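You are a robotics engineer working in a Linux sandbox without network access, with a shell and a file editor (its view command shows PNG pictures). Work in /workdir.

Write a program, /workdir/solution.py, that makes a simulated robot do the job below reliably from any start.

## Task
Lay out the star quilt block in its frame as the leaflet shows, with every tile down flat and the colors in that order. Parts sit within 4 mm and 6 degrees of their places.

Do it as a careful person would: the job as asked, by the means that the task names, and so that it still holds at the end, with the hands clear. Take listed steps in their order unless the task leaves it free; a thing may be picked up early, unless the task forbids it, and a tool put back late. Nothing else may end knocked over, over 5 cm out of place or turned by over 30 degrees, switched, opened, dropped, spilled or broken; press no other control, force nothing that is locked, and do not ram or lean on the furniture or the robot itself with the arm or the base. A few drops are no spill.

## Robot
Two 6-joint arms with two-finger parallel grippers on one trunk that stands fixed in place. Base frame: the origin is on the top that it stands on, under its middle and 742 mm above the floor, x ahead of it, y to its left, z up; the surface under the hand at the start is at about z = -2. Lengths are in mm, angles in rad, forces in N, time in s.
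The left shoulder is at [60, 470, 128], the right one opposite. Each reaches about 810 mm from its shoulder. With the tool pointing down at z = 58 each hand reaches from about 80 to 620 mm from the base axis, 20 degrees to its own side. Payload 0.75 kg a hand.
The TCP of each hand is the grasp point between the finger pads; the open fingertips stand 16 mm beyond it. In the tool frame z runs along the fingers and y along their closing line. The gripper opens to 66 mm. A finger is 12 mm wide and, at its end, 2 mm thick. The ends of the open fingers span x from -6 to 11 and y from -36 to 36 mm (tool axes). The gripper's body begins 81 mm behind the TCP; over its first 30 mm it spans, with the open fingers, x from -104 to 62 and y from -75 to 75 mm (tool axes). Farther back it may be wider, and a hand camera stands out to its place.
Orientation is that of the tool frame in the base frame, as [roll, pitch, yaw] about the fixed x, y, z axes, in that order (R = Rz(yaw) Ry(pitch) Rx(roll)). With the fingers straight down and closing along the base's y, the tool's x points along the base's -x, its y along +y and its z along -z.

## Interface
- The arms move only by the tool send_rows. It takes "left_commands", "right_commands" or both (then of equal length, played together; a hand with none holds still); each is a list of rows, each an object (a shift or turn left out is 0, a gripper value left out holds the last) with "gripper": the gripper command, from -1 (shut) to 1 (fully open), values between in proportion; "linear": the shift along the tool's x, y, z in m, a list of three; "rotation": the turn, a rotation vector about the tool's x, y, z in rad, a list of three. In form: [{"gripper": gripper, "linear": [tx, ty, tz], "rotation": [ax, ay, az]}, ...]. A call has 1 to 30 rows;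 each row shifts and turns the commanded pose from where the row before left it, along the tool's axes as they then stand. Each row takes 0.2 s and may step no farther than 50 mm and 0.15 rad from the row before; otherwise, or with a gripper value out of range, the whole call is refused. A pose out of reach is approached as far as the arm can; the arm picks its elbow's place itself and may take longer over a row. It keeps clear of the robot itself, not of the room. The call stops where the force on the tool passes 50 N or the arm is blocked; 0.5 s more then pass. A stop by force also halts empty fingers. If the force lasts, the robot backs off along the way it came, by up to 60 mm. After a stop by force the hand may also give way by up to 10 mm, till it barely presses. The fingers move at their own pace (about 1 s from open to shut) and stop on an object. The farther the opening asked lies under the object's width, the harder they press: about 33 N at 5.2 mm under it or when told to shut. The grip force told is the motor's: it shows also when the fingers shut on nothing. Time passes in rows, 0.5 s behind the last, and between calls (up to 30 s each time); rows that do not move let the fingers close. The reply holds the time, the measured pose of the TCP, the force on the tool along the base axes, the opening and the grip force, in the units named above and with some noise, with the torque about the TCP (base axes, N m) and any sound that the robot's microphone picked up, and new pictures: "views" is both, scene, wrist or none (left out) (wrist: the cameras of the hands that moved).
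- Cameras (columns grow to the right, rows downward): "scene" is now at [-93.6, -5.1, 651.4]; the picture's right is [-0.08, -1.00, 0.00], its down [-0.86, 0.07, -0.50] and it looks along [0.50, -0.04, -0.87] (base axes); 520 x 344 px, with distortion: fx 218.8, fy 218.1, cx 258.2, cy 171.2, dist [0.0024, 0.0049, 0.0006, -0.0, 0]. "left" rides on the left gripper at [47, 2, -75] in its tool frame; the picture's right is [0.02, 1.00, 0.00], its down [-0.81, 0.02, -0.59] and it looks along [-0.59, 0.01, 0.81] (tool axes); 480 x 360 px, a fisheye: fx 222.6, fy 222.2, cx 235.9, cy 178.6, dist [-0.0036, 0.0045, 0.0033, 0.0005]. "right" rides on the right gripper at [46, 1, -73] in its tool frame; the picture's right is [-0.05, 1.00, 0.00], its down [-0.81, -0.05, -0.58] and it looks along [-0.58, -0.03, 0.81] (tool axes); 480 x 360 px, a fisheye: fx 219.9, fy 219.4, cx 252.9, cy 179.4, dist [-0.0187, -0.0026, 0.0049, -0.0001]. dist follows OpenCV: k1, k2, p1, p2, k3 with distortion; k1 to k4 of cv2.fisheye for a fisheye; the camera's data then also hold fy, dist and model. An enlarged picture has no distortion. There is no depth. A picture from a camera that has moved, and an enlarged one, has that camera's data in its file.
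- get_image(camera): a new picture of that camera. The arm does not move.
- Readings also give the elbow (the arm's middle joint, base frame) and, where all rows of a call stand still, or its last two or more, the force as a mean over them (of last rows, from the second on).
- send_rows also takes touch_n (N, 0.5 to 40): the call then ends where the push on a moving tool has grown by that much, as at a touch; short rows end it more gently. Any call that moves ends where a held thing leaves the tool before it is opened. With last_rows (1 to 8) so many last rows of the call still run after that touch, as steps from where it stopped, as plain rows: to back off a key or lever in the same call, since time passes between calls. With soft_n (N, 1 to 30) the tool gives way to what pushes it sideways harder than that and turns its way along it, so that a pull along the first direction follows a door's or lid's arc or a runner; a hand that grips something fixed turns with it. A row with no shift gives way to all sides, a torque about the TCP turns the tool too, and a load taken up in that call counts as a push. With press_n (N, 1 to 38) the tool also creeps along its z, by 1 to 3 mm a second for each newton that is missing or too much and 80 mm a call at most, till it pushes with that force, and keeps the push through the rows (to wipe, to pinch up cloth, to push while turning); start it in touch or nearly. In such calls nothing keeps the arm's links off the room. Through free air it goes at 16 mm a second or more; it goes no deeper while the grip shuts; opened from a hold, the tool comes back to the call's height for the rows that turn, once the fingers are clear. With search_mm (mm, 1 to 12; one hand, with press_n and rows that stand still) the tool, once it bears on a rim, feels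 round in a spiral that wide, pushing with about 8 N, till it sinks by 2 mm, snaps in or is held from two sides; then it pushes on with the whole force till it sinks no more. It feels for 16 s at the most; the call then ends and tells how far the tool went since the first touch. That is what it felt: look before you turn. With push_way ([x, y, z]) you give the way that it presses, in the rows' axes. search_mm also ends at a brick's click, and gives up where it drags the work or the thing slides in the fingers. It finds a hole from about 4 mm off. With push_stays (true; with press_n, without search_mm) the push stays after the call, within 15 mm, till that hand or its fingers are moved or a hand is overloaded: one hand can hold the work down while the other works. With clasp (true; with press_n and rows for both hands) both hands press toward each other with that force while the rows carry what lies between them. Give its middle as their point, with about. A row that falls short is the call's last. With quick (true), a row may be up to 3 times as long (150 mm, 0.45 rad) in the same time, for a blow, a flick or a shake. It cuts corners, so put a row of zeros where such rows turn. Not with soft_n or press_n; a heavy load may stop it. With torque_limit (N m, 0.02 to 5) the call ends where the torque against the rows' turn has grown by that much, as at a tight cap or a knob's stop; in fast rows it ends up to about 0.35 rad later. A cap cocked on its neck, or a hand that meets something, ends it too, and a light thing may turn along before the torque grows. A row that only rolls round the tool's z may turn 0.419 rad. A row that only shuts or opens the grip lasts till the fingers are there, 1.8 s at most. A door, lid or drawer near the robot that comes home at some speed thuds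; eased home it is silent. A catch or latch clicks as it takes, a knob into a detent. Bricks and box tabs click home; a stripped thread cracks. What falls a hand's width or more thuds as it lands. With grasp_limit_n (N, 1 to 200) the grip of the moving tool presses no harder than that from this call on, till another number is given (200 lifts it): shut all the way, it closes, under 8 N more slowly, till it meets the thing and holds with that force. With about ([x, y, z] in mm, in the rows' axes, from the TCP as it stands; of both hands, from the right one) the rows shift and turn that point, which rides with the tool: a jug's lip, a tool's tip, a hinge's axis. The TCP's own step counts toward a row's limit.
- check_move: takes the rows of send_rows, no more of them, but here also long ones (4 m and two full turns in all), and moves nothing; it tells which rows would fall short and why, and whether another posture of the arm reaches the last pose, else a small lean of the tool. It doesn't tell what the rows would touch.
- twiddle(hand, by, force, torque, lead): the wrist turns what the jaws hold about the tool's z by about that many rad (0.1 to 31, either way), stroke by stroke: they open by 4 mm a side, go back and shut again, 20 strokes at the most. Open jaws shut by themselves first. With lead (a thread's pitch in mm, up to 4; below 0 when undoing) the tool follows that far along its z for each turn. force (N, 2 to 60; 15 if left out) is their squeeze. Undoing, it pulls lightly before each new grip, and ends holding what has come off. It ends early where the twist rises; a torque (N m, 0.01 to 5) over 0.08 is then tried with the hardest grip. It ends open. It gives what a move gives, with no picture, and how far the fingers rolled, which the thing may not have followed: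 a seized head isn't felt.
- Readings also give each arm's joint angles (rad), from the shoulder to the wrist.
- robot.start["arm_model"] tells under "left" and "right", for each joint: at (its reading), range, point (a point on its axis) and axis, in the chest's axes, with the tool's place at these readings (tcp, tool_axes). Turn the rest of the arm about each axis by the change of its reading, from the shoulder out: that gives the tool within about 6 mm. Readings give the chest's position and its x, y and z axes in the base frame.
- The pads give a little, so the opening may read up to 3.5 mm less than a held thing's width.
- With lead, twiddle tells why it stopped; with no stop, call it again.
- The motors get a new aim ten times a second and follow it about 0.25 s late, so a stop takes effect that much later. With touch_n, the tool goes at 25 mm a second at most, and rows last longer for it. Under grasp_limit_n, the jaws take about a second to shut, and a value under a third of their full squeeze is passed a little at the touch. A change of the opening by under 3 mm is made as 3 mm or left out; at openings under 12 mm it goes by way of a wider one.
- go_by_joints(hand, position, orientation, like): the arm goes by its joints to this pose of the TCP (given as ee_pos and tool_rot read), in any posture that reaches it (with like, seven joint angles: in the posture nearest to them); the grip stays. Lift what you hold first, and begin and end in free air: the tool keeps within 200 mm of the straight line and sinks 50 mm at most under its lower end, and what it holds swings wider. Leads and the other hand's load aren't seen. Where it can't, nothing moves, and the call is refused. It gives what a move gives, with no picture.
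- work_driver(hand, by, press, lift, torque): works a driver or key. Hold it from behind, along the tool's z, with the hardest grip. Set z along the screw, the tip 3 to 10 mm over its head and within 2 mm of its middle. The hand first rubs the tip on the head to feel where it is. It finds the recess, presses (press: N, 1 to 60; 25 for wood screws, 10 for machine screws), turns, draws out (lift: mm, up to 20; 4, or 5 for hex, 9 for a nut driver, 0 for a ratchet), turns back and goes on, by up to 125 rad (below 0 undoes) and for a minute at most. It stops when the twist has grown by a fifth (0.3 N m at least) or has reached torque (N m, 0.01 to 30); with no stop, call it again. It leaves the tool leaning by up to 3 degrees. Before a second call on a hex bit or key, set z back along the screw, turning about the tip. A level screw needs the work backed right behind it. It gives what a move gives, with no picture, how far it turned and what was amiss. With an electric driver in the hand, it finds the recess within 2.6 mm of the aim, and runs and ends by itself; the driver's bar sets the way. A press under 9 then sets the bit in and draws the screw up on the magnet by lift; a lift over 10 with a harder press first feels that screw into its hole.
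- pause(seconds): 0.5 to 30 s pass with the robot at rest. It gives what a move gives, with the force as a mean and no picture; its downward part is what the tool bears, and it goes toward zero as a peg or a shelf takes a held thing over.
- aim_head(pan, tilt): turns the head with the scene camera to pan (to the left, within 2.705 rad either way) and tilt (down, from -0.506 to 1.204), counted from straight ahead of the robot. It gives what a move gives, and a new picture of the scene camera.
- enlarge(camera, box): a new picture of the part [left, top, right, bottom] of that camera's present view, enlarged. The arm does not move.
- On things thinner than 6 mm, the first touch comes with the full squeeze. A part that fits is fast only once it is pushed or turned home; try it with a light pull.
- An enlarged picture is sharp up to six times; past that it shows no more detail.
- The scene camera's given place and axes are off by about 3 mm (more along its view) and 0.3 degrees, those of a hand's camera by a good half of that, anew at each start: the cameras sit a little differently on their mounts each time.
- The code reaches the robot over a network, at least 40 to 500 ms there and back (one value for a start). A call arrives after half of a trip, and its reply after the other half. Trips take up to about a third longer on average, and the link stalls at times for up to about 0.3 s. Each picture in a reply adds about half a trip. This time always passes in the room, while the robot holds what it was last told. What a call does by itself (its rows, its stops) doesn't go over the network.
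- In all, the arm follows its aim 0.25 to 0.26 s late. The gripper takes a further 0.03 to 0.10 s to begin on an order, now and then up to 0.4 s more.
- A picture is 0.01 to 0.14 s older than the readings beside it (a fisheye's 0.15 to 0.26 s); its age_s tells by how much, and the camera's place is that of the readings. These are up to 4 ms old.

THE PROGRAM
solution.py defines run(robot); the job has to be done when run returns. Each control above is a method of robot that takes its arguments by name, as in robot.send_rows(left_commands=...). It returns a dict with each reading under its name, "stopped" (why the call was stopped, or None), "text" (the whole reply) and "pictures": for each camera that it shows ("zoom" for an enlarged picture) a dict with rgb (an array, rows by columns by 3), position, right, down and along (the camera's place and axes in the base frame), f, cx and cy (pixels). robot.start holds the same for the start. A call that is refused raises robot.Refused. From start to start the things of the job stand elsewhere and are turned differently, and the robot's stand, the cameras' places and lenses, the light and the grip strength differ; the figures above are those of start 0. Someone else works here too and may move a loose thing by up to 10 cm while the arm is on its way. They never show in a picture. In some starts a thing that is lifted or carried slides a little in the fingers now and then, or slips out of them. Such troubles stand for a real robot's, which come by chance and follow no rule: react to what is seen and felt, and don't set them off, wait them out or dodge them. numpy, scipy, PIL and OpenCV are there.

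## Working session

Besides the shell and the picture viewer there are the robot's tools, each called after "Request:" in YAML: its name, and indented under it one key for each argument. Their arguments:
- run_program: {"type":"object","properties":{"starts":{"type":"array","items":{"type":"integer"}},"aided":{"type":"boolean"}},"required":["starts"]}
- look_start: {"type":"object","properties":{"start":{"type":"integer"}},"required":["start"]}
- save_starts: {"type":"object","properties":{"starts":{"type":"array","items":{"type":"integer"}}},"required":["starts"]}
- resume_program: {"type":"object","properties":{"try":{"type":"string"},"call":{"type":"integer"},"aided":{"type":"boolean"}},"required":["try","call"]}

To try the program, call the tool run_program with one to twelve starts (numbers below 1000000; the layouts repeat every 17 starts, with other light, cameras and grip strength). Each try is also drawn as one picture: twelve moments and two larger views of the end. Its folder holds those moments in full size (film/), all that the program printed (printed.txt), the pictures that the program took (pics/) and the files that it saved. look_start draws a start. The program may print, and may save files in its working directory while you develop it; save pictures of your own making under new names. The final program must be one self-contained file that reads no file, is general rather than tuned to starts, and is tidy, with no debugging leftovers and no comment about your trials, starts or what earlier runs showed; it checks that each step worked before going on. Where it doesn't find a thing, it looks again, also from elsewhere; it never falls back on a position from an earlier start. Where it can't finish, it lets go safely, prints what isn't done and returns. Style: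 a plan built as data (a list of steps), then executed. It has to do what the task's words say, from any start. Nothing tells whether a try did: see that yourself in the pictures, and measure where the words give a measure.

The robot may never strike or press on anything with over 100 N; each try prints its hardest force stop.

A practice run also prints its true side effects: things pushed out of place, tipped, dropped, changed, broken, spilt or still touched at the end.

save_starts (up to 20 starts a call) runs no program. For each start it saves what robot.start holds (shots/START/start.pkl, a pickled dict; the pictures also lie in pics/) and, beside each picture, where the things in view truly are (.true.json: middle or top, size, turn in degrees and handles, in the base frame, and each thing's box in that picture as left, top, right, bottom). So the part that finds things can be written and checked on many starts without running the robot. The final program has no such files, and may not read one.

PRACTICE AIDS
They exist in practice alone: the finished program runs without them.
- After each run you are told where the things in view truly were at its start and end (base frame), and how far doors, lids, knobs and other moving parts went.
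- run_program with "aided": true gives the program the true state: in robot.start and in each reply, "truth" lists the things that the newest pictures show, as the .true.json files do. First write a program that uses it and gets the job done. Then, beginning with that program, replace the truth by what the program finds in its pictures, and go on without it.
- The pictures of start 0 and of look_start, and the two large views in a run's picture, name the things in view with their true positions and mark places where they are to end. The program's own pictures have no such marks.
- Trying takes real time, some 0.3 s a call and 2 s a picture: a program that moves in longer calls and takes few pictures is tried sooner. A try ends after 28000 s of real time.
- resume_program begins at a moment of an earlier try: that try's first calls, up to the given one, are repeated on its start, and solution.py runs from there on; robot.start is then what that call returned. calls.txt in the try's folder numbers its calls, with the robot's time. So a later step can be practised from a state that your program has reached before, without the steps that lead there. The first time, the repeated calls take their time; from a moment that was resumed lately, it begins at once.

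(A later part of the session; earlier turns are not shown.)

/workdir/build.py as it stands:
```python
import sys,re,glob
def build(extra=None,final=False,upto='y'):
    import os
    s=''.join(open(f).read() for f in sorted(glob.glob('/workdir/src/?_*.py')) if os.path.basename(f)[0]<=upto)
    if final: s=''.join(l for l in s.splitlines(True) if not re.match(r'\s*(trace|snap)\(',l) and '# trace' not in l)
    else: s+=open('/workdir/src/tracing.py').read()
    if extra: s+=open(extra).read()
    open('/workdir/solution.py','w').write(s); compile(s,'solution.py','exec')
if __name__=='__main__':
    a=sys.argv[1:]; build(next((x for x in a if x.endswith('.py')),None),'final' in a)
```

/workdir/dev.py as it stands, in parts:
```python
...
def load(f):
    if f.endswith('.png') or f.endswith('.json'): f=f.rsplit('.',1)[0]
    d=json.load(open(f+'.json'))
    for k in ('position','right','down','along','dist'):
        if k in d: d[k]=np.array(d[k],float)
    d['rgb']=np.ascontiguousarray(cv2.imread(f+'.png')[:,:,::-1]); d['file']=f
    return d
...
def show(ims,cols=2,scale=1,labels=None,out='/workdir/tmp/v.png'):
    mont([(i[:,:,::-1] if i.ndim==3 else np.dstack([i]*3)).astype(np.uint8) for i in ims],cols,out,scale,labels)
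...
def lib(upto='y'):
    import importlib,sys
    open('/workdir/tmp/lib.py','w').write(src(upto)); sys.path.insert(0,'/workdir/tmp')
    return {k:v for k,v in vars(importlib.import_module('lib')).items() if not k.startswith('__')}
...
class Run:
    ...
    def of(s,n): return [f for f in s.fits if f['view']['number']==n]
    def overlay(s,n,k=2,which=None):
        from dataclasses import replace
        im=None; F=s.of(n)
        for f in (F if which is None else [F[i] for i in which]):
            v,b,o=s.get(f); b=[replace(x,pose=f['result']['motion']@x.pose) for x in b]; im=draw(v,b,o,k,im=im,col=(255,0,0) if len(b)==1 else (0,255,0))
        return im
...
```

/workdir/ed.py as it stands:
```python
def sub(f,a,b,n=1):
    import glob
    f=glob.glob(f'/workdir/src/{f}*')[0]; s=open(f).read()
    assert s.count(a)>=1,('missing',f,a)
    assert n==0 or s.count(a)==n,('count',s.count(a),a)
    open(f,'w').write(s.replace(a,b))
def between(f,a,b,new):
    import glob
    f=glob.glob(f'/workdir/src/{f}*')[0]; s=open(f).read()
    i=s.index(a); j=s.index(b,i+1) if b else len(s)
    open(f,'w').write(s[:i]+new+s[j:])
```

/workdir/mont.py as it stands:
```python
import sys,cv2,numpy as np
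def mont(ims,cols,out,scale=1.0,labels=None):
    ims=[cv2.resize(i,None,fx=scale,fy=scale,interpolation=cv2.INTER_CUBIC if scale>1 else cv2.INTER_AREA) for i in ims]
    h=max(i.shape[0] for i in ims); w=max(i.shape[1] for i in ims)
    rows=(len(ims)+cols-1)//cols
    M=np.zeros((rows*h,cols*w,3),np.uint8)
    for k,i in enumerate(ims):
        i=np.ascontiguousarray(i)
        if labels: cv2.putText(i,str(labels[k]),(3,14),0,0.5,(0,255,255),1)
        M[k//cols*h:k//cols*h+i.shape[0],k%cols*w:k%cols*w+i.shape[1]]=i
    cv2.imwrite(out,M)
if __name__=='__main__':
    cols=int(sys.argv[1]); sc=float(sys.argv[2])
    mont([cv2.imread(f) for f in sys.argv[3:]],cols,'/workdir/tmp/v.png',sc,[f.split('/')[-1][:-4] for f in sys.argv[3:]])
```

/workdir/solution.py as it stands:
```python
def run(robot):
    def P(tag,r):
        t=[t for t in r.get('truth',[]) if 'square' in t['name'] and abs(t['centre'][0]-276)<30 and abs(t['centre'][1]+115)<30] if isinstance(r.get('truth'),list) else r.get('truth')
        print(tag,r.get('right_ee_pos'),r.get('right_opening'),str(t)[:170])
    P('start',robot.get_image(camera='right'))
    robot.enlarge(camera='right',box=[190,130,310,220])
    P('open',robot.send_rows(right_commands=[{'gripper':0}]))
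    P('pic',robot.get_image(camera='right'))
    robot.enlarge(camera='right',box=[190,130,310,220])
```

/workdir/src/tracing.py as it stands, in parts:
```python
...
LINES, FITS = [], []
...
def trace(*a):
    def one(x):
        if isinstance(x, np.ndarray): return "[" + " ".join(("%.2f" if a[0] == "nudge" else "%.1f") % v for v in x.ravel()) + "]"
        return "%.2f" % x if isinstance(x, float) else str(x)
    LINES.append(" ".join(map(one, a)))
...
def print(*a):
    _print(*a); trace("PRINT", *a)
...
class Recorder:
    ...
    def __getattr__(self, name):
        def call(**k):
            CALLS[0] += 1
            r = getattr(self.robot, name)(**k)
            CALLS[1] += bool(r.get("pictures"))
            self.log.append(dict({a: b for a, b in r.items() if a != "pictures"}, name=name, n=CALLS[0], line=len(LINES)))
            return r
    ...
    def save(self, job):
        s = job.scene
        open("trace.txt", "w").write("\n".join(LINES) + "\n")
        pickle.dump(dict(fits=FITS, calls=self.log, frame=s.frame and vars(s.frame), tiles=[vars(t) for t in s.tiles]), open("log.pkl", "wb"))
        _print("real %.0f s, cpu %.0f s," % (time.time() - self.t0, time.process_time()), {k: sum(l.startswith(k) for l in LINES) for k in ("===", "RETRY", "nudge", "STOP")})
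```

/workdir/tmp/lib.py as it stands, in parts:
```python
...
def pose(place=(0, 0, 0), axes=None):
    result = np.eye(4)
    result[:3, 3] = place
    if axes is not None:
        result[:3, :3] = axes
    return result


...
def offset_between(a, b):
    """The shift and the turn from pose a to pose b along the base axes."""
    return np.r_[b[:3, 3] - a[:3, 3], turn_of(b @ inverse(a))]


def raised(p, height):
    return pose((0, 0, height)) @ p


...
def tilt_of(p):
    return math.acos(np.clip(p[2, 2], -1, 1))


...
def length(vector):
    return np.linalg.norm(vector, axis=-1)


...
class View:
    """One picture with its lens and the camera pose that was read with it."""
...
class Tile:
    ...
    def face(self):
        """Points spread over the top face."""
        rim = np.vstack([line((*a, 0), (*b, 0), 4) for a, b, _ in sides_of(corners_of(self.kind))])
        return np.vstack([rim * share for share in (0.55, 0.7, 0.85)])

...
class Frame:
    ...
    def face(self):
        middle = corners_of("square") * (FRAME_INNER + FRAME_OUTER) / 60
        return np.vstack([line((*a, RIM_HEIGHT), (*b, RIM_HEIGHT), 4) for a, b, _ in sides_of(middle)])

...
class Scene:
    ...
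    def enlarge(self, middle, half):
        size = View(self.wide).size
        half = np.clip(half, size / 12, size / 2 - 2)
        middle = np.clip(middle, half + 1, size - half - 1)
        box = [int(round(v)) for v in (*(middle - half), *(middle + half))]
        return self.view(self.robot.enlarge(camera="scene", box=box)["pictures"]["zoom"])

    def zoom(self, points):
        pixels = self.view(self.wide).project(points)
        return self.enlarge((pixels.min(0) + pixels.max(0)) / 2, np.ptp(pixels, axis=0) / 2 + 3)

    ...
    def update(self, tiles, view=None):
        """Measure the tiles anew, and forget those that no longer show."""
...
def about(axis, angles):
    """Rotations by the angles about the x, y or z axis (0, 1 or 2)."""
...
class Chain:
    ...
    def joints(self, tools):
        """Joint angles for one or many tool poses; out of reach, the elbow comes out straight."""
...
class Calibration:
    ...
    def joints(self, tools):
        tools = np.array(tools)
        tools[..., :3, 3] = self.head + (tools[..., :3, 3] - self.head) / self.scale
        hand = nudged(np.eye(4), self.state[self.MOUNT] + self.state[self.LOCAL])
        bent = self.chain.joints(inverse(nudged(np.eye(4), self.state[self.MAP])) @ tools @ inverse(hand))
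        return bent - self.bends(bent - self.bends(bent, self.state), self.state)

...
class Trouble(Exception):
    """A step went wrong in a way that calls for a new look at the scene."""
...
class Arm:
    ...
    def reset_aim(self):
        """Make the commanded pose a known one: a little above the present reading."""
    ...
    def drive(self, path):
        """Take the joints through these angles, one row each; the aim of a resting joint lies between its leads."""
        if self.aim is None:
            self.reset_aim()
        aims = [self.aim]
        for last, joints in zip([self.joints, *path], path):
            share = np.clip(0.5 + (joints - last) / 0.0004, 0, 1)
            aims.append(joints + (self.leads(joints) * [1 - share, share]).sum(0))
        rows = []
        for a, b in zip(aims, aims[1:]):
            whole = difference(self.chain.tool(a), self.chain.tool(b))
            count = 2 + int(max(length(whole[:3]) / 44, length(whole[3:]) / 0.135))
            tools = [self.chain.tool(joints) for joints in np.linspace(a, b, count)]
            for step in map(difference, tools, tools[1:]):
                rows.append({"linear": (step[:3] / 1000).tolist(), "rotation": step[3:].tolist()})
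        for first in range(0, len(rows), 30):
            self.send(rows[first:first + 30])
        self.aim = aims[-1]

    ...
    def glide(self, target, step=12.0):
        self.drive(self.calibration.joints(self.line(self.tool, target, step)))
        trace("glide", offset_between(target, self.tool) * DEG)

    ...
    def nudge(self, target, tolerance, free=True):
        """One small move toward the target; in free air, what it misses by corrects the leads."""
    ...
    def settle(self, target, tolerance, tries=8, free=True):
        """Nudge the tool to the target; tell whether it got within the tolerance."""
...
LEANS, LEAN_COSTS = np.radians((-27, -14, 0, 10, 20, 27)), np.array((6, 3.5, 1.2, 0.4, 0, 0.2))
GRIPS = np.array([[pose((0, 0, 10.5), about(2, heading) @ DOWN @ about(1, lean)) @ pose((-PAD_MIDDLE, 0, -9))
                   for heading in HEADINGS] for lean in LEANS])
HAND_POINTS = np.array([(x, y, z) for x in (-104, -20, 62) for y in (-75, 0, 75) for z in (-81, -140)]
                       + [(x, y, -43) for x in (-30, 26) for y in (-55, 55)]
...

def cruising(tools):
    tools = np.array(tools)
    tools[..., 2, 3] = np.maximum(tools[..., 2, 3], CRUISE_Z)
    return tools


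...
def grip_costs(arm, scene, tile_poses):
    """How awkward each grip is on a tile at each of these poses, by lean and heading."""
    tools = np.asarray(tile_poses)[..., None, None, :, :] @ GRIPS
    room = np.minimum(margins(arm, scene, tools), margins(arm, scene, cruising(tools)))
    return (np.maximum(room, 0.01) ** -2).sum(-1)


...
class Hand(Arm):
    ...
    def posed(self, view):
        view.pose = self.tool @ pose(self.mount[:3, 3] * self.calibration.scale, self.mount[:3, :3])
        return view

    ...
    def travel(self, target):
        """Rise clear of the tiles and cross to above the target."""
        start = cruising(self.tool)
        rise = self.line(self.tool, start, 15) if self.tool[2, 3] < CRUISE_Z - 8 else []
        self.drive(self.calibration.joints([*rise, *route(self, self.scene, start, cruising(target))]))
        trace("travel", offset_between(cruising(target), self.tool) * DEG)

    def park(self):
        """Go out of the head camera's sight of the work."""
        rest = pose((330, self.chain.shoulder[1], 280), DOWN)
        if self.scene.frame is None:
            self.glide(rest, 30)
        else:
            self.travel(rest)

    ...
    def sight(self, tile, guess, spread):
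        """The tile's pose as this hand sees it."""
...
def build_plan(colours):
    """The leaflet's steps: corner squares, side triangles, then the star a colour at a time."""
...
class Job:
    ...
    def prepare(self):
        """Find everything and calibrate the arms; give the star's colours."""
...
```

Request:
resume_program:
  try: "013_start11"
  call: 108
  aided: true

```text
start 11: the program ran to its end; ended at 172 s after 5 calls; force stops 0; side effects: star square15 is still touched; picture: runs/014_start11/film.png
truly, at the start (base frame, mm): diamond tile middle [303.0, -239.0, 20.0], turned 101.0 degrees; diamond tile middle [122.0, 127.0, 10.0], turned 147.0 degrees; diamond tile middle [478.0, 193.0, 20.0], turned -117.0 degrees; diamond tile middle [90.0, -172.0, 10.0], turned 82.0 degrees; diamond tile middle [317.0, 182.0, 20.0], turned -63.0 degrees; diamond tile middle [472.0, -257.0, 20.0], turned -141.0 degrees; diamond tile middle [418.0, 166.0, 20.0], turned 92.0 degrees; diamond tile middle [396.0, -244.0, 20.0], turned -141.0 degrees; triangle tile middle [291.0, 286.0, 20.0], turned 17.0 degrees; triangle tile middle [416.0, 408.0, 13.0], turned 24.0 degrees; triangle tile middle [325.0, -416.0, 20.0], turned 150.0 degrees; triangle tile middle [405.0, -479.0, 15.0], turned 84.0 degrees; square tile middle [220.0, 322.0, 19.0], turned -97.0 degrees; square tile middle [556.0, 357.0, 16.0], turned -179.0 degrees; square tile middle [276.0, -448.0, 20.0], turned -79.0 degrees; square tile middle [490.0, -443.0, 20.0], turned -111.0 degrees
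truly, at the end (base frame, mm): diamond tile middle [303.0, -239.0, 20.0], turned 101.0 degrees; diamond tile middle [122.0, 127.0, 10.0], turned 147.0 degrees; diamond tile middle [478.0, 193.0, 20.0], turned -117.0 degrees; diamond tile middle [90.0, -172.0, 10.0], turned 82.0 degrees; diamond tile middle [317.0, 182.0, 20.0], turned -63.0 degrees; diamond tile middle [472.0, -257.0, 20.0], turned -141.0 degrees; diamond tile middle [418.0, 166.0, 20.0], turned 92.0 degrees; diamond tile middle [396.0, -244.0, 20.0], turned -141.0 degrees; triangle tile middle [291.0, 286.0, 20.0], turned 17.0 degrees; triangle tile middle [416.0, 408.0, 13.0], turned 24.0 degrees; triangle tile middle [325.0, -416.0, 20.0], turned 150.0 degrees; triangle tile middle [405.0, -479.0, 15.0], turned 84.0 degrees; square tile middle [220.0, 322.0, 19.0], turned -97.0 degrees; square tile middle [556.0, 357.0, 16.0], turned -179.0 degrees; square tile middle [278.0, -106.0, 30.0], turned -91.0 degrees; square tile middle [490.0, -443.0, 20.0], turned -111.0 degrees
start None None [{'name': 'square tile', 'centre': [276.0, -114.0, 30.0], 'size': [61.0, 61.0, 25.0], 'yaw': -91.0, 'tilt': 0, 'foot_top_z': [18.0, 43.0]}]
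open [282.5, -121.4, 37.9] 32.8 [{'name': 'square tile', 'centre': [278.0, -106.0, 30.0], 'size': [61.0, 61.0, 25.0], 'yaw': -91.0, 'tilt': 0, 'foot_top_z': [18.0, 43.0]}]
pic None None [{'name': 'square tile', 'centre': [278.0, -106.0, 30.0], 'size': [61.0, 61.0, 25.0], 'yaw': -91.0, 'tilt': 0, 'foot_top_z': [18.0, 43.0]}]
```

```bash
cd /workdir && python3 -c "
from dev import *
fs=sorted(glob.glob('runs/014_start11/pics/*zoom.png'))[-2:]
show([(255*(load(f)['rgb']/255.)**.7) for f in fs])"
```

```text
(no output)
```

View /workdir/tmp/v.png

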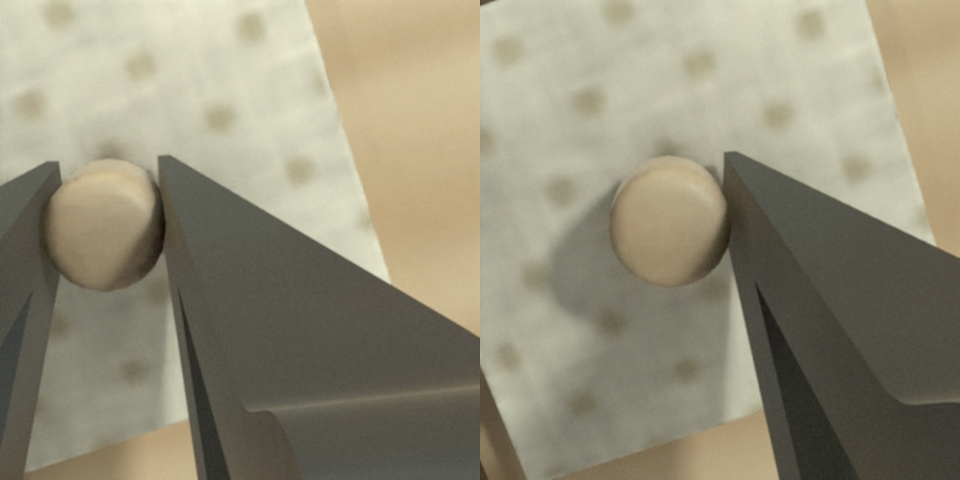

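```bash
cd /workdir && python3 - <<'E'
from ed import *
sub('tracing','''            r = getattr(self.robot, name)(**k)
''','''            t = time.time(); r = getattr(self.robot, name)(**k)
''')
sub('tracing','line=len(LINES))','line=len(LINES), real=time.time() - t, rows=len(k.get("left_commands", k.get("right_commands", []))))')
E
cat > p1.py <<'E'
def run(robot):
    robot=Recorder(robot); job=Job(robot)
    try:
        plan=build_plan(job.prepare()); S=job.scene
        for h in job.hands:
          for kind in ('square','navy'):
            t=min((t for t in S.tiles if t.kind==kind),key=lambda t:length(t.place-h.chain.shoulder)+1000*tilt_of(t.pose))
            for lean in (2,4):
                c=grip_costs(h,S,[t.pose])[0]; g=GRIPS[lean,c[lean].argmin()]
                h.travel(t.pose@g); h.glide(raised(t.pose@g,30)); seen=h.sight(t,t.pose,(4,4,3,.02,.02,.04))
                h.glide(raised(seen@g,8)); seen=h.sight(t,seen,(1.5,1.5,1.5,.01,.01,.02))
                z=h.posed(View(robot.enlarge(camera=h.side,box=[120,90,360,270])['pictures']['zoom'])); 
                h.settle(raised(seen@g,3),ROUGH); out=[]
                for d in (1.5,0,-1.5,-3,-4.5,-6,-8):
                    h.nudge(raised(seen@g,d),ROUGH,False); out.append(offset_between(seen@g,h.tool)[2])
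                print(h.side,kind,lean,'%.0f'%np.degrees(tilt_of(t.pose)),np.array(out),'seen-map z %.1f'%(seen[2,3]-t.pose[2,3]))
          h.park()
    finally: robot.save(job)
E
python3 build.py p1.py
```

```text
(no output)
```

Request:
run_program:
  starts: [11,0]

```text
start 11: the program ran to its end; ended at 308 s after 216 calls; force stops 0; side effects: none; picture: runs/015_start11/film.png
truly, at the start (base frame, mm): diamond tile middle [303.0, -239.0, 20.0], turned 101.0 degrees; diamond tile middle [122.0, 127.0, 10.0], turned 147.0 degrees; diamond tile middle [478.0, 193.0, 20.0], turned -117.0 degrees; diamond tile middle [90.0, -172.0, 10.0], turned 82.0 degrees; diamond tile middle [317.0, 182.0, 20.0], turned -63.0 degrees; diamond tile middle [472.0, -257.0, 20.0], turned -141.0 degrees; diamond tile middle [418.0, 166.0, 20.0], turned 92.0 degrees; diamond tile middle [396.0, -244.0, 20.0], turned -141.0 degrees; triangle tile middle [291.0, 286.0, 20.0], turned 17.0 degrees; triangle tile middle [416.0, 408.0, 13.0], turned 24.0 degrees; triangle tile middle [325.0, -416.0, 20.0], turned 150.0 degrees; triangle tile middle [405.0, -479.0, 15.0], turned 84.0 degrees; square tile middle [220.0, 322.0, 19.0], turned -97.0 degrees; square tile middle [556.0, 357.0, 16.0], turned -179.0 degrees; square tile middle [276.0, -448.0, 20.0], turned -79.0 degrees; square tile middle [490.0, -443.0, 20.0], turned -111.0 degrees
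truly, at the end (base frame, mm): diamond tile middle [304.0, -239.0, 20.0], turned 101.0 degrees; diamond tile middle [122.0, 127.0, 10.0], turned 147.0 degrees; diamond tile middle [478.0, 193.0, 20.0], turned -117.0 degrees; diamond tile middle [90.0, -172.0, 10.0], turned 82.0 degrees; diamond tile middle [317.0, 182.0, 20.0], turned -63.0 degrees; diamond tile middle [472.0, -257.0, 20.0], turned -141.0 degrees; diamond tile middle [418.0, 166.0, 20.0], turned 92.0 degrees; diamond tile middle [396.0, -244.0, 20.0], turned -141.0 degrees; triangle tile middle [292.0, 286.0, 20.0], turned 17.0 degrees; triangle tile middle [416.0, 408.0, 13.0], turned 24.0 degrees; triangle tile middle [326.0, -416.0, 20.0], turned 150.0 degrees; triangle tile middle [405.0, -479.0, 15.0], turned 84.0 degrees; square tile middle [220.0, 321.0, 19.0], turned -97.0 degrees; square tile middle [557.0, 357.0, 16.0], turned -179.0 degrees; square tile middle [278.0, -448.0, 20.0], turned -79.0 degrees; square tile middle [490.0, -443.0, 20.0], turned -111.0 degrees
left square 2 15 [ 2.0  0.3 -1.4 -2.4 -2.6 -2.8 -2.8] seen-map z 0.1
left square 4 15 [ 0.8 -0.4 -0.8 -1.1 -1.2 -1.2 -1.3] seen-map z 0.1
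left navy 2 0 [ 0.2 -0.2 -2.1 -2.1 -2.1 -2.1 -2.1] seen-map z 0.2
left navy 4 0 [-0.1 -0.2 -0.5 -0.7 -0.9 -0.9 -1.0] seen-map z -0.1
right square 2 0 [ 1.6  0.8 -0.8 -1.7 -1.8 -1.7 -2.2] seen-map z 0.4
right square 4 0 [ 1.8 -0.2 -0.3 -0.5 -0.6 -0.8 -0.8] seen-map z 0.5
right navy 2 0 [ 1.7  0.4 -0.8 -0.9 -1.0 -1.0 -0.9] seen-map z -0.4
right navy 4 0 [ 1.5  0.1  0.0 -0.1 -0.2 -0.3 -0.3] seen-map z 0.1
real 296 s, cpu 28 s, {'===': 0, 'RETRY': 0, 'nudge': 69, 'STOP': 0}

start 0: the program crashed; ended at 199 s after 118 calls; force stops 0; side effects: none; picture: runs/015_start0/film.png
truly, at the start (base frame, mm): diamond tile middle [378.0, -192.0, 19.0], turned -8.0 degrees; diamond tile middle [181.0, 148.0, 19.0], turned -175.0 degrees; diamond tile middle [380.0, 175.0, 19.0], turned 104.0 degrees; diamond tile middle [87.0, -215.0, 10.0], turned -50.0 degrees; diamond tile middle [447.0, -250.0, 19.0], turned -116.0 degrees; diamond tile middle [431.0, 171.0, 19.0], turned -119.0 degrees; diamond tile middle [305.0, 181.0, 19.0], turned -84.0 degrees; diamond tile middle [286.0, -247.0, 19.0], turned 171.0 degrees; triangle tile middle [311.0, 300.0, 19.0], turned -79.0 degrees; triangle tile middle [272.0, 431.0, 10.0], turned 5.0 degrees; triangle tile middle [297.0, -333.0, 19.0], turned 109.0 degrees; triangle tile middle [361.0, -341.0, 19.0], turned -77.0 degrees; square tile middle [105.0, 254.0, 10.0], turned 171.0 degrees; square tile middle [432.0, 307.0, 19.0], turned 47.0 degrees; square tile middle [206.0, -468.0, 10.0], turned -14.0 degrees; square tile middle [507.0, -401.0, 16.0], turned -53.0 degrees
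truly, at the end (base frame, mm): diamond tile middle [378.0, -192.0, 19.0], turned -8.0 degrees; diamond tile middle [181.0, 148.0, 19.0], turned -175.0 degrees; diamond tile middle [380.0, 175.0, 19.0], turned 104.0 degrees; diamond tile middle [87.0, -215.0, 10.0], turned -50.0 degrees; diamond tile middle [447.0, -250.0, 19.0], turned -116.0 degrees; diamond tile middle [431.0, 171.0, 19.0], turned -119.0 degrees; diamond tile middle [305.0, 181.0, 19.0], turned -84.0 degrees; diamond tile middle [286.0, -247.0, 19.0], turned 171.0 degrees; triangle tile middle [297.0, -333.0, 19.0], turned 109.0 degrees; triangle tile middle [361.0, -341.0, 19.0], turned -77.0 degrees; square tile middle [106.0, 249.0, 10.0], turned 171.0 degrees; square tile middle [432.0, 307.0, 19.0], turned 47.0 degrees; square tile middle [206.0, -468.0, 10.0], turned -14.0 degrees; square tile middle [507.0, -401.0, 16.0], turned -53.0 degrees; block frame middle [312.0, -19.0, 16.0], turned -90.0 degrees; project board middle [331.0, -19.0, 3.0], turned -90.0 degrees
left square 2 0 [ 2.4  0.7 -1.0 -2.2 -2.3 -2.2 -2.6] seen-map z -0.1
left square 4 0 [ 0.9 -0.2 -0.7 -0.8 -1.0 -1.0 -1.2] seen-map z -0.2
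real 177 s, cpu 26 s, {'===': 0, 'RETRY': 0, 'nudge': 17, 'STOP': 0}
Traceback (most recent call last):
  File "solution.py", line 1613, in run
    h.travel(t.pose@g); h.glide(raised(t.pose@g,30)); seen=h.sight(t,t.pose,(4,4,3,.02,.02,.04))
                                                           ~~~~~~~^^^^^^^^^^^^^^^^^^^^^^^^^^^^^^
  File "solution.py", line 1341, in sight
    raise Trouble(f"the {tile.kind} tile is not where it was seen")
<run_path>.Trouble: the navy tile is not where it was seen
```

```bash
cd /workdir && python3 -c "
from dev import *
R=Run('015_start11')
import collections
d=collections.defaultdict(list)
for c in R.calls: d[c['name'],min(c['rows']//8,3)].append(c['real'])
for k in sorted(d): print(k,len(d[k]),'%.2f'%np.mean(d[k]))
"; grep fingers runs/015*/trace.txt
```

```text
('aim_head', 0) 1 1.20
('enlarge', 0) 38 0.53
('get_image', 0) 28 0.55
('go_by_joints', 0) 2 0.53
('pause', 0) 31 0.74
('send_rows', 0) 88 1.17
('send_rows', 1) 2 1.88
('send_rows', 2) 16 3.41
('send_rows', 3) 10 4.64
runs/015_start0/trace.txt:fingers [-0.8 0.9 0.7] 0.86
runs/015_start0/trace.txt:fingers [2.8 1.8 -1.6] 0.98
runs/015_start11/trace.txt:fingers [-1.9 -0.3 -0.7] 0.98
runs/015_start11/trace.txt:fingers [-2.3 1.2 2.2] 0.95
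```

```bash
cd /workdir && tail -4 runs/015_start0/trace.txt; grep -E "^(locate|sight)" runs/015_start0/trace.txt | sed 's/sd.*\]//'; python3 -c "
from dev import *
globals().update(lib())
R=Run('015_start0'); n=R.fits[-1]['view']['number']
print([round(f['result']['quality'],2) for f in R.of(n)],[round(f['result']['support'],2) for f in R.of(n)])
show([R.overlay(n,2,[0])],1)"
```

```text
route 30 0 -0.87 -1.02
travel [-63.5 129.4 -35.4 0.2 -0.2 -0.0]
glide [-61.8 126.0 -29.5 0.4 -0.0 0.1]
sight [0.0 0.0 0.0 0.0 0.0 0.0] 0.00 # 50
locate [3.6 4.7 -3.9 3.5 0.9 0.0]  0.81 658 # 32
locate [-0.1 -0.4 -0.6 -0.1 0.2 -0.2]  0.83 737 # 33
locate [-0.3 0.1 -0.3 0.1 -0.0 -0.0]  0.88 620 # 34
locate [0.7 0.5 -1.1 0.0 0.0 0.1]  0.79 469 # 35
locate [-0.3 -0.2 -0.3 -0.3 -0.1 0.0]  0.82 697 # 36
locate [-0.6 -0.4 0.2 -0.1 0.1 -0.0]  0.91 810 # 37
locate [0.7 -10.1 -3.4 1.2 2.1 -0.0]  0.89 663 # 38
locate [-0.3 -1.1 -1.0 -0.3 0.3 -0.0]  0.92 604 # 39
locate [-0.1 0.3 0.1 0.4 -0.4 0.1]  0.92 822 # 40
locate [2.1 -0.1 0.2 0.0 -0.1 0.0]  0.84 600 # 41
locate [-0.0 -0.1 0.1 0.0 -0.1 -0.1]  0.87 713 # 42
locate [0.1 -0.0 0.3 -0.1 -0.1 0.0]  0.88 619 # 43
sight [1.0 0.1 -0.3 0.4 -0.5 -0.2] 0.71 # 44
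sight [-0.3 -0.4 0.2 -0.1 -0.0 0.1] 0.64 # 45
sight [-2.9 -1.5 -0.3 -0.0 -0.3 0.3] 0.90 # 47
sight [-0.1 -0.2 0.1 0.1 0.0 -0.1] 0.85 # 48
sight [0.0 0.0 0.0 0.0 0.0 0.0] 0.00 # 50
[0.0, 0.0, 0.0, 0.0, 0.0, 0.0, 0.0] [0.0, 0.0, 0.0, 0.0, 0.0, 0.0, 0.0]
```

View /workdir/tmp/v.png

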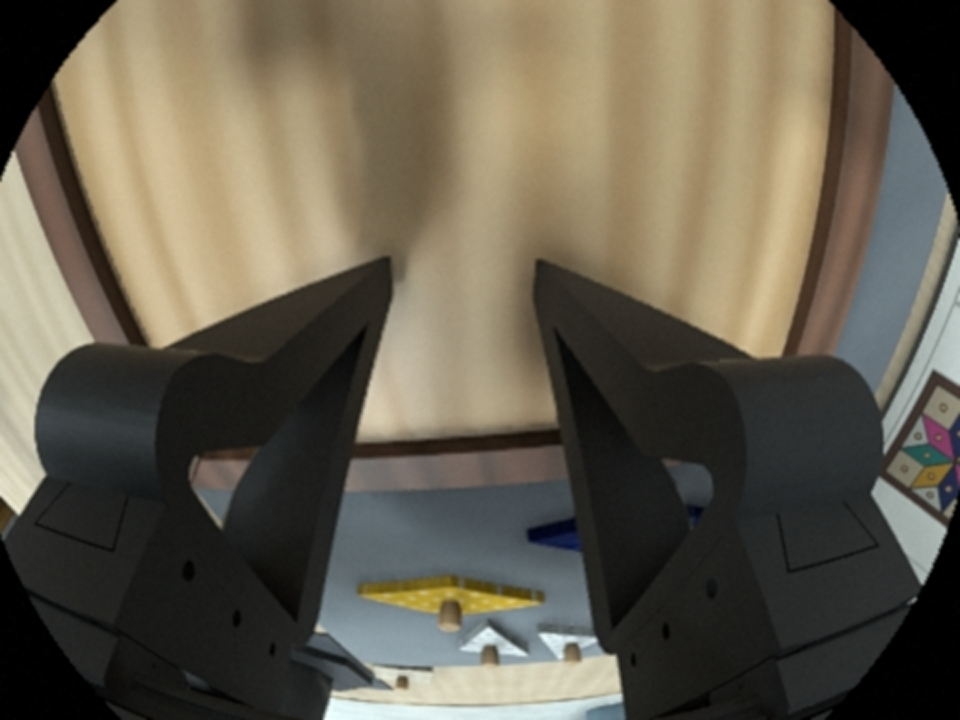

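```bash
cd /workdir
python3 - <<'E'
from ed import *
between('g_','GRIPS = np.array','HAND_POINTS =','')
sub('g_','def cruising(tools):','''def grip_pose(lean, heading):
    """The tool's pose against a tile whose knob it holds, with the fingertips 3 mm above the tile's face."""
    height = 3 + 8.7 * math.cos(lean) + 6 * abs(math.sin(lean))
    return pose((0, 0, height), about(2, heading) @ DOWN @ about(1, lean)) @ pose((-PAD_MIDDLE, 0, -9))


GRIPS = np.array([[grip_pose(lean, heading) for heading in HEADINGS] for lean in LEANS])


def cruising(tools):''')
sub('f_','''        if self.aim is None:
            self.reset_aim()
''','''        if min(joints[ELBOW] for joints in path) < min(0.1, self.joints[ELBOW] - 0.02):
            raise Trouble(f"the place is out of the {self.side} arm's reach")
        if self.aim is None:
            self.reset_aim()
''')
E
python3 build.py
```

```text
(no output)
```

Request:
run_program:
  starts: [11,12,13,14]

```text
start 11: the program ran to its end; ended at 1232 s after 797 calls; force stops 0; side effects: none; picture: runs/016_start11/film.png
truly, at the start (base frame, mm): diamond tile middle [303.0, -239.0, 20.0], turned 101.0 degrees; diamond tile middle [122.0, 127.0, 10.0], turned 147.0 degrees; diamond tile middle [478.0, 193.0, 20.0], turned -117.0 degrees; diamond tile middle [90.0, -172.0, 10.0], turned 82.0 degrees; diamond tile middle [317.0, 182.0, 20.0], turned -63.0 degrees; diamond tile middle [472.0, -257.0, 20.0], turned -141.0 degrees; diamond tile middle [418.0, 166.0, 20.0], turned 92.0 degrees; diamond tile middle [396.0, -244.0, 20.0], turned -141.0 degrees; triangle tile middle [291.0, 286.0, 20.0], turned 17.0 degrees; triangle tile middle [416.0, 408.0, 13.0], turned 24.0 degrees; triangle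 tile middle [325.0, -416.0, 20.0], turned 150.0 degrees; triangle tile middle [405.0, -479.0, 15.0], turned 84.0 degrees; square tile middle [220.0, 322.0, 19.0], turned -97.0 degrees; square tile middle [556.0, 357.0, 16.0], turned -179.0 degrees; square tile middle [276.0, -448.0, 20.0], turned -79.0 degrees; square tile middle [490.0, -443.0, 20.0], turned -111.0 degrees
truly, at the end (base frame, mm): diamond tile middle [372.0, -94.0, 30.0], turned -68.0 degrees; diamond tile middle [298.0, -16.0, 30.0], turned 156.0 degrees; diamond tile middle [298.0, -61.0, 30.0], turned -159.0 degrees; diamond tile middle [374.0, 14.0, 30.0], turned -113.0 degrees; diamond tile middle [330.0, 15.0, 30.0], turned 111.0 degrees; diamond tile middle [404.0, -63.0, 30.0], turned -23.0 degrees; diamond tile middle [405.0, -19.0, 30.0], turned -159.0 degrees; diamond tile middle [329.0, -93.0, 30.0], turned -113.0 degrees; triangle tile middle [353.0, 46.0, 30.0], turned 179.0 degrees; triangle tile middle [267.0, -37.0, 30.0], turned -91.0 degrees; triangle tile middle [437.0, -41.0, 30.0], turned 89.0 degrees; triangle tile middle [349.0, -124.0, 30.0], turned -1.0 degrees; square tile middle [430.0, 35.0, 30.0], turned 89.0 degrees; square tile middle [278.0, 38.0, 30.0], turned -1.0 degrees; square tile middle [275.0, -114.0, 30.0], turned -91.0 degrees; square tile middle [426.0, -116.0, 30.0], turned 90.0 degrees
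real 1300 s, cpu 94 s, {'===': 20, 'RETRY': 1, 'nudge': 211, 'STOP': 0}

start 12: the program ran to its end; ended at 1087 s after 690 calls; force stops 0; side effects: none; picture: runs/016_start12/film.png
truly, at the start (base frame, mm): diamond tile middle [346.0, -218.0, 21.0], turned 96.0 degrees; diamond tile middle [302.0, 368.0, 21.0], turned -143.0 degrees; diamond tile middle [468.0, 192.0, 21.0], turned 73.0 degrees; diamond tile middle [193.0, -203.0, 21.0], turned 89.0 degrees; diamond tile middle [333.0, 251.0, 21.0], turned 86.0 degrees; diamond tile middle [421.0, -205.0, 21.0], turned 94.0 degrees; diamond tile middle [280.0, -179.0, 21.0], turned -83.0 degrees; diamond tile middle [381.0, 209.0, 21.0], turned -107.0 degrees; triangle tile middle [347.0, 470.0, 14.0], turned -70.0 degrees; triangle tile middle [419.0, 342.0, 21.0], turned 49.0 degrees; triangle tile middle [238.0, -413.0, 16.0], turned 171.0 degrees; triangle tile middle [419.0, -313.0, 21.0], turned -141.0 degrees; square tile middle [259.0, 447.0, 21.0], turned 51.0 degrees; square tile middle [493.0, 446.0, 17.0], turned 56.0 degrees; square tile middle [210.0, -324.0, 21.0], turned -124.0 degrees; square tile middle [384.0, -430.0, 18.0], turned 76.0 degrees
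truly, at the end (base frame, mm): diamond tile middle [337.0, -36.0, 31.0], turned -76.0 degrees; diamond tile middle [275.0, 45.0, 31.0], turned -31.0 degrees; diamond tile middle [376.0, 31.0, 31.0], turned 15.0 degrees; diamond tile middle [296.0, -28.0, 31.0], turned -120.0 degrees; diamond tile middle [308.0, 69.0, 31.0], turned 105.0 degrees; diamond tile middle [371.0, -10.0, 31.0], turned 150.0 degrees; diamond tile middle [270.0, 5.0, 31.0], turned -165.0 degrees; diamond tile middle [351.0, 63.0, 31.0], turned 59.0 degrees; triangle tile middle [333.0, 94.0, 31.0], turned 171.0 degrees; triangle tile middle [244.0, 29.0, 31.0], turned -98.0 degrees; triangle tile middle [313.0, -62.0, 31.0], turned -8.0 degrees; triangle tile middle [403.0, 8.0, 31.0], turned 82.0 degrees; square tile middle [403.0, 78.0, 31.0], turned -98.0 degrees; square tile middle [262.0, 97.0, 31.0], turned -8.0 degrees; square tile middle [385.0, -62.0, 31.0], turned -8.0 degrees; square tile middle [243.0, -43.0, 31.0], turned -8.0 degrees
real 1170 s, cpu 82 s, {'===': 17, 'RETRY': 3, 'nudge': 170, 'STOP': 0}

start 13: the program ran to its end; ended at 1578 s after 853 calls; force stops 0; side effects: none; picture: runs/016_start13/film.png
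truly, at the start (base frame, mm): diamond tile middle [328.0, -144.0, 19.0], turned 86.0 degrees; diamond tile middle [213.0, 348.0, 17.0], turned -167.0 degrees; diamond tile middle [464.0, 276.0, 19.0], turned 48.0 degrees; diamond tile middle [116.0, -109.0, 16.0], turned 135.0 degrees; diamond tile middle [266.0, -108.0, 19.0], turned -111.0 degrees; diamond tile middle [406.0, -144.0, 19.0], turned 77.0 degrees; diamond tile middle [347.0, 296.0, 19.0], turned 51.0 degrees; diamond tile middle [404.0, 283.0, 19.0], turned -108.0 degrees; triangle tile middle [335.0, 523.0, 13.0], turned -27.0 degrees; triangle tile middle [449.0, 379.0, 19.0], turned -112.0 degrees; triangle tile middle [234.0, -252.0, 19.0], turned 91.0 degrees; triangle tile middle [369.0, -247.0, 19.0], turned -77.0 degrees; square tile middle [179.0, 240.0, 15.0], turned 156.0 degrees; square tile middle [541.0, 485.0, 15.0], turned 173.0 degrees; square tile middle [100.0, -326.0, 10.0], turned -79.0 degrees; square tile middle [400.0, -374.0, 10.0], turned 178.0 degrees
truly, at the end (base frame, mm): diamond tile middle [327.0, 29.0, 30.0], turned -78.0 degrees; diamond tile middle [265.0, 121.0, 30.0], turned 147.0 degrees; diamond tile middle [257.0, 78.0, 30.0], turned 12.0 degrees; diamond tile middle [283.0, 39.0, 30.0], turned 57.0 degrees; diamond tile middle [302.0, 146.0, 30.0], turned 102.0 degrees; diamond tile middle [365.0, 54.0, 30.0], turned 147.0 degrees; diamond tile middle [373.0, 99.0, 30.0], turned -166.0 degrees; diamond tile middle [346.0, 138.0, 30.0], turned 57.0 degrees; triangle tile middle [400.0, 72.0, 30.0], turned 79.0 degrees; triangle tile middle [329.0, 173.0, 30.0], turned 169.0 degrees; triangle tile middle [299.0, 3.0, 30.0], turned -11.0 degrees; triangle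 tile middle [231.0, 105.0, 30.0], turned -101.0 degrees; square tile middle [405.0, 149.0, 30.0], turned 79.0 degrees; square tile middle [254.0, 177.0, 30.0], turned -101.0 degrees; square tile middle [226.0, 27.0, 30.0], turned 169.0 degrees; square tile middle [376.0, -2.0, 30.0], turned -11.0 degrees
real 1684 s, cpu 113 s, {'===': 21, 'RETRY': 4, 'nudge': 233, 'STOP': 0}

start 14: the program ran to its end; ended at 442 s after 266 calls; force stops 0; side effects: star triangle10 is still touched; picture: runs/016_start14/film.png
truly, at the start (base frame, mm): diamond tile middle [390.0, 342.0, 17.0], turned 143.0 degrees; diamond tile middle [158.0, 203.0, 11.0], turned 172.0 degrees; diamond tile middle [499.0, -103.0, 17.0], turned -169.0 degrees; diamond tile middle [139.0, -97.0, 7.0], turned -152.0 degrees; diamond tile middle [295.0, 284.0, 17.0], turned -75.0 degrees; diamond tile middle [470.0, 314.0, 17.0], turned 100.0 degrees; diamond tile middle [522.0, 89.0, 17.0], turned -65.0 degrees; diamond tile middle [369.0, -135.0, 17.0], turned 177.0 degrees; triangle tile middle [257.0, 523.0, 14.0], turned 84.0 degrees; triangle tile middle [437.0, 446.0, 17.0], turned 64.0 degrees; triangle tile middle [470.0, -255.0, 17.0], turned -3.0 degrees; triangle tile middle [602.0, -159.0, 7.0], turned -76.0 degrees; square tile middle [209.0, 395.0, 17.0], turned -114.0 degrees; square tile middle [456.0, 521.0, 17.0], turned 1.0 degrees; square tile middle [311.0, -251.0, 17.0], turned 12.0 degrees; square tile middle [596.0, -314.0, 15.0], turned -179.0 degrees
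truly, at the end (base frame, mm): diamond tile middle [390.0, 342.0, 17.0], turned 143.0 degrees; diamond tile middle [158.0, 202.0, 11.0], turned 172.0 degrees; diamond tile middle [499.0, -103.0, 17.0], turned -169.0 degrees; diamond tile middle [139.0, -97.0, 7.0], turned -152.0 degrees; diamond tile middle [295.0, 284.0, 17.0], turned -75.0 degrees; diamond tile middle [470.0, 314.0, 17.0], turned 100.0 degrees; diamond tile middle [522.0, 89.0, 17.0], turned -65.0 degrees; diamond tile middle [369.0, -135.0, 17.0], turned 177.0 degrees; triangle tile middle [356.0, 176.0, 27.0], turned -174.0 degrees; triangle tile middle [444.0, 100.0, 72.0], turned 96.0 degrees; triangle tile middle [470.0, -255.0, 17.0], turned -3.0 degrees; triangle tile middle [602.0, -159.0, 7.0], turned -76.0 degrees; square tile middle [282.0, 159.0, 27.0], turned -174.0 degrees; square tile middle [433.0, 174.0, 27.0], turned -84.0 degrees; square tile middle [298.0, 11.0, 27.0], turned -174.0 degrees; square tile middle [448.0, 26.0, 27.0], turned -85.0 degrees
Looking again, as the place is out of the left arm's reach.
Not done: the place is out of the left arm's reach.
real 445 s, cpu 36 s, {'===': 6, 'RETRY': 0, 'nudge': 45, 'STOP': 0}
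```

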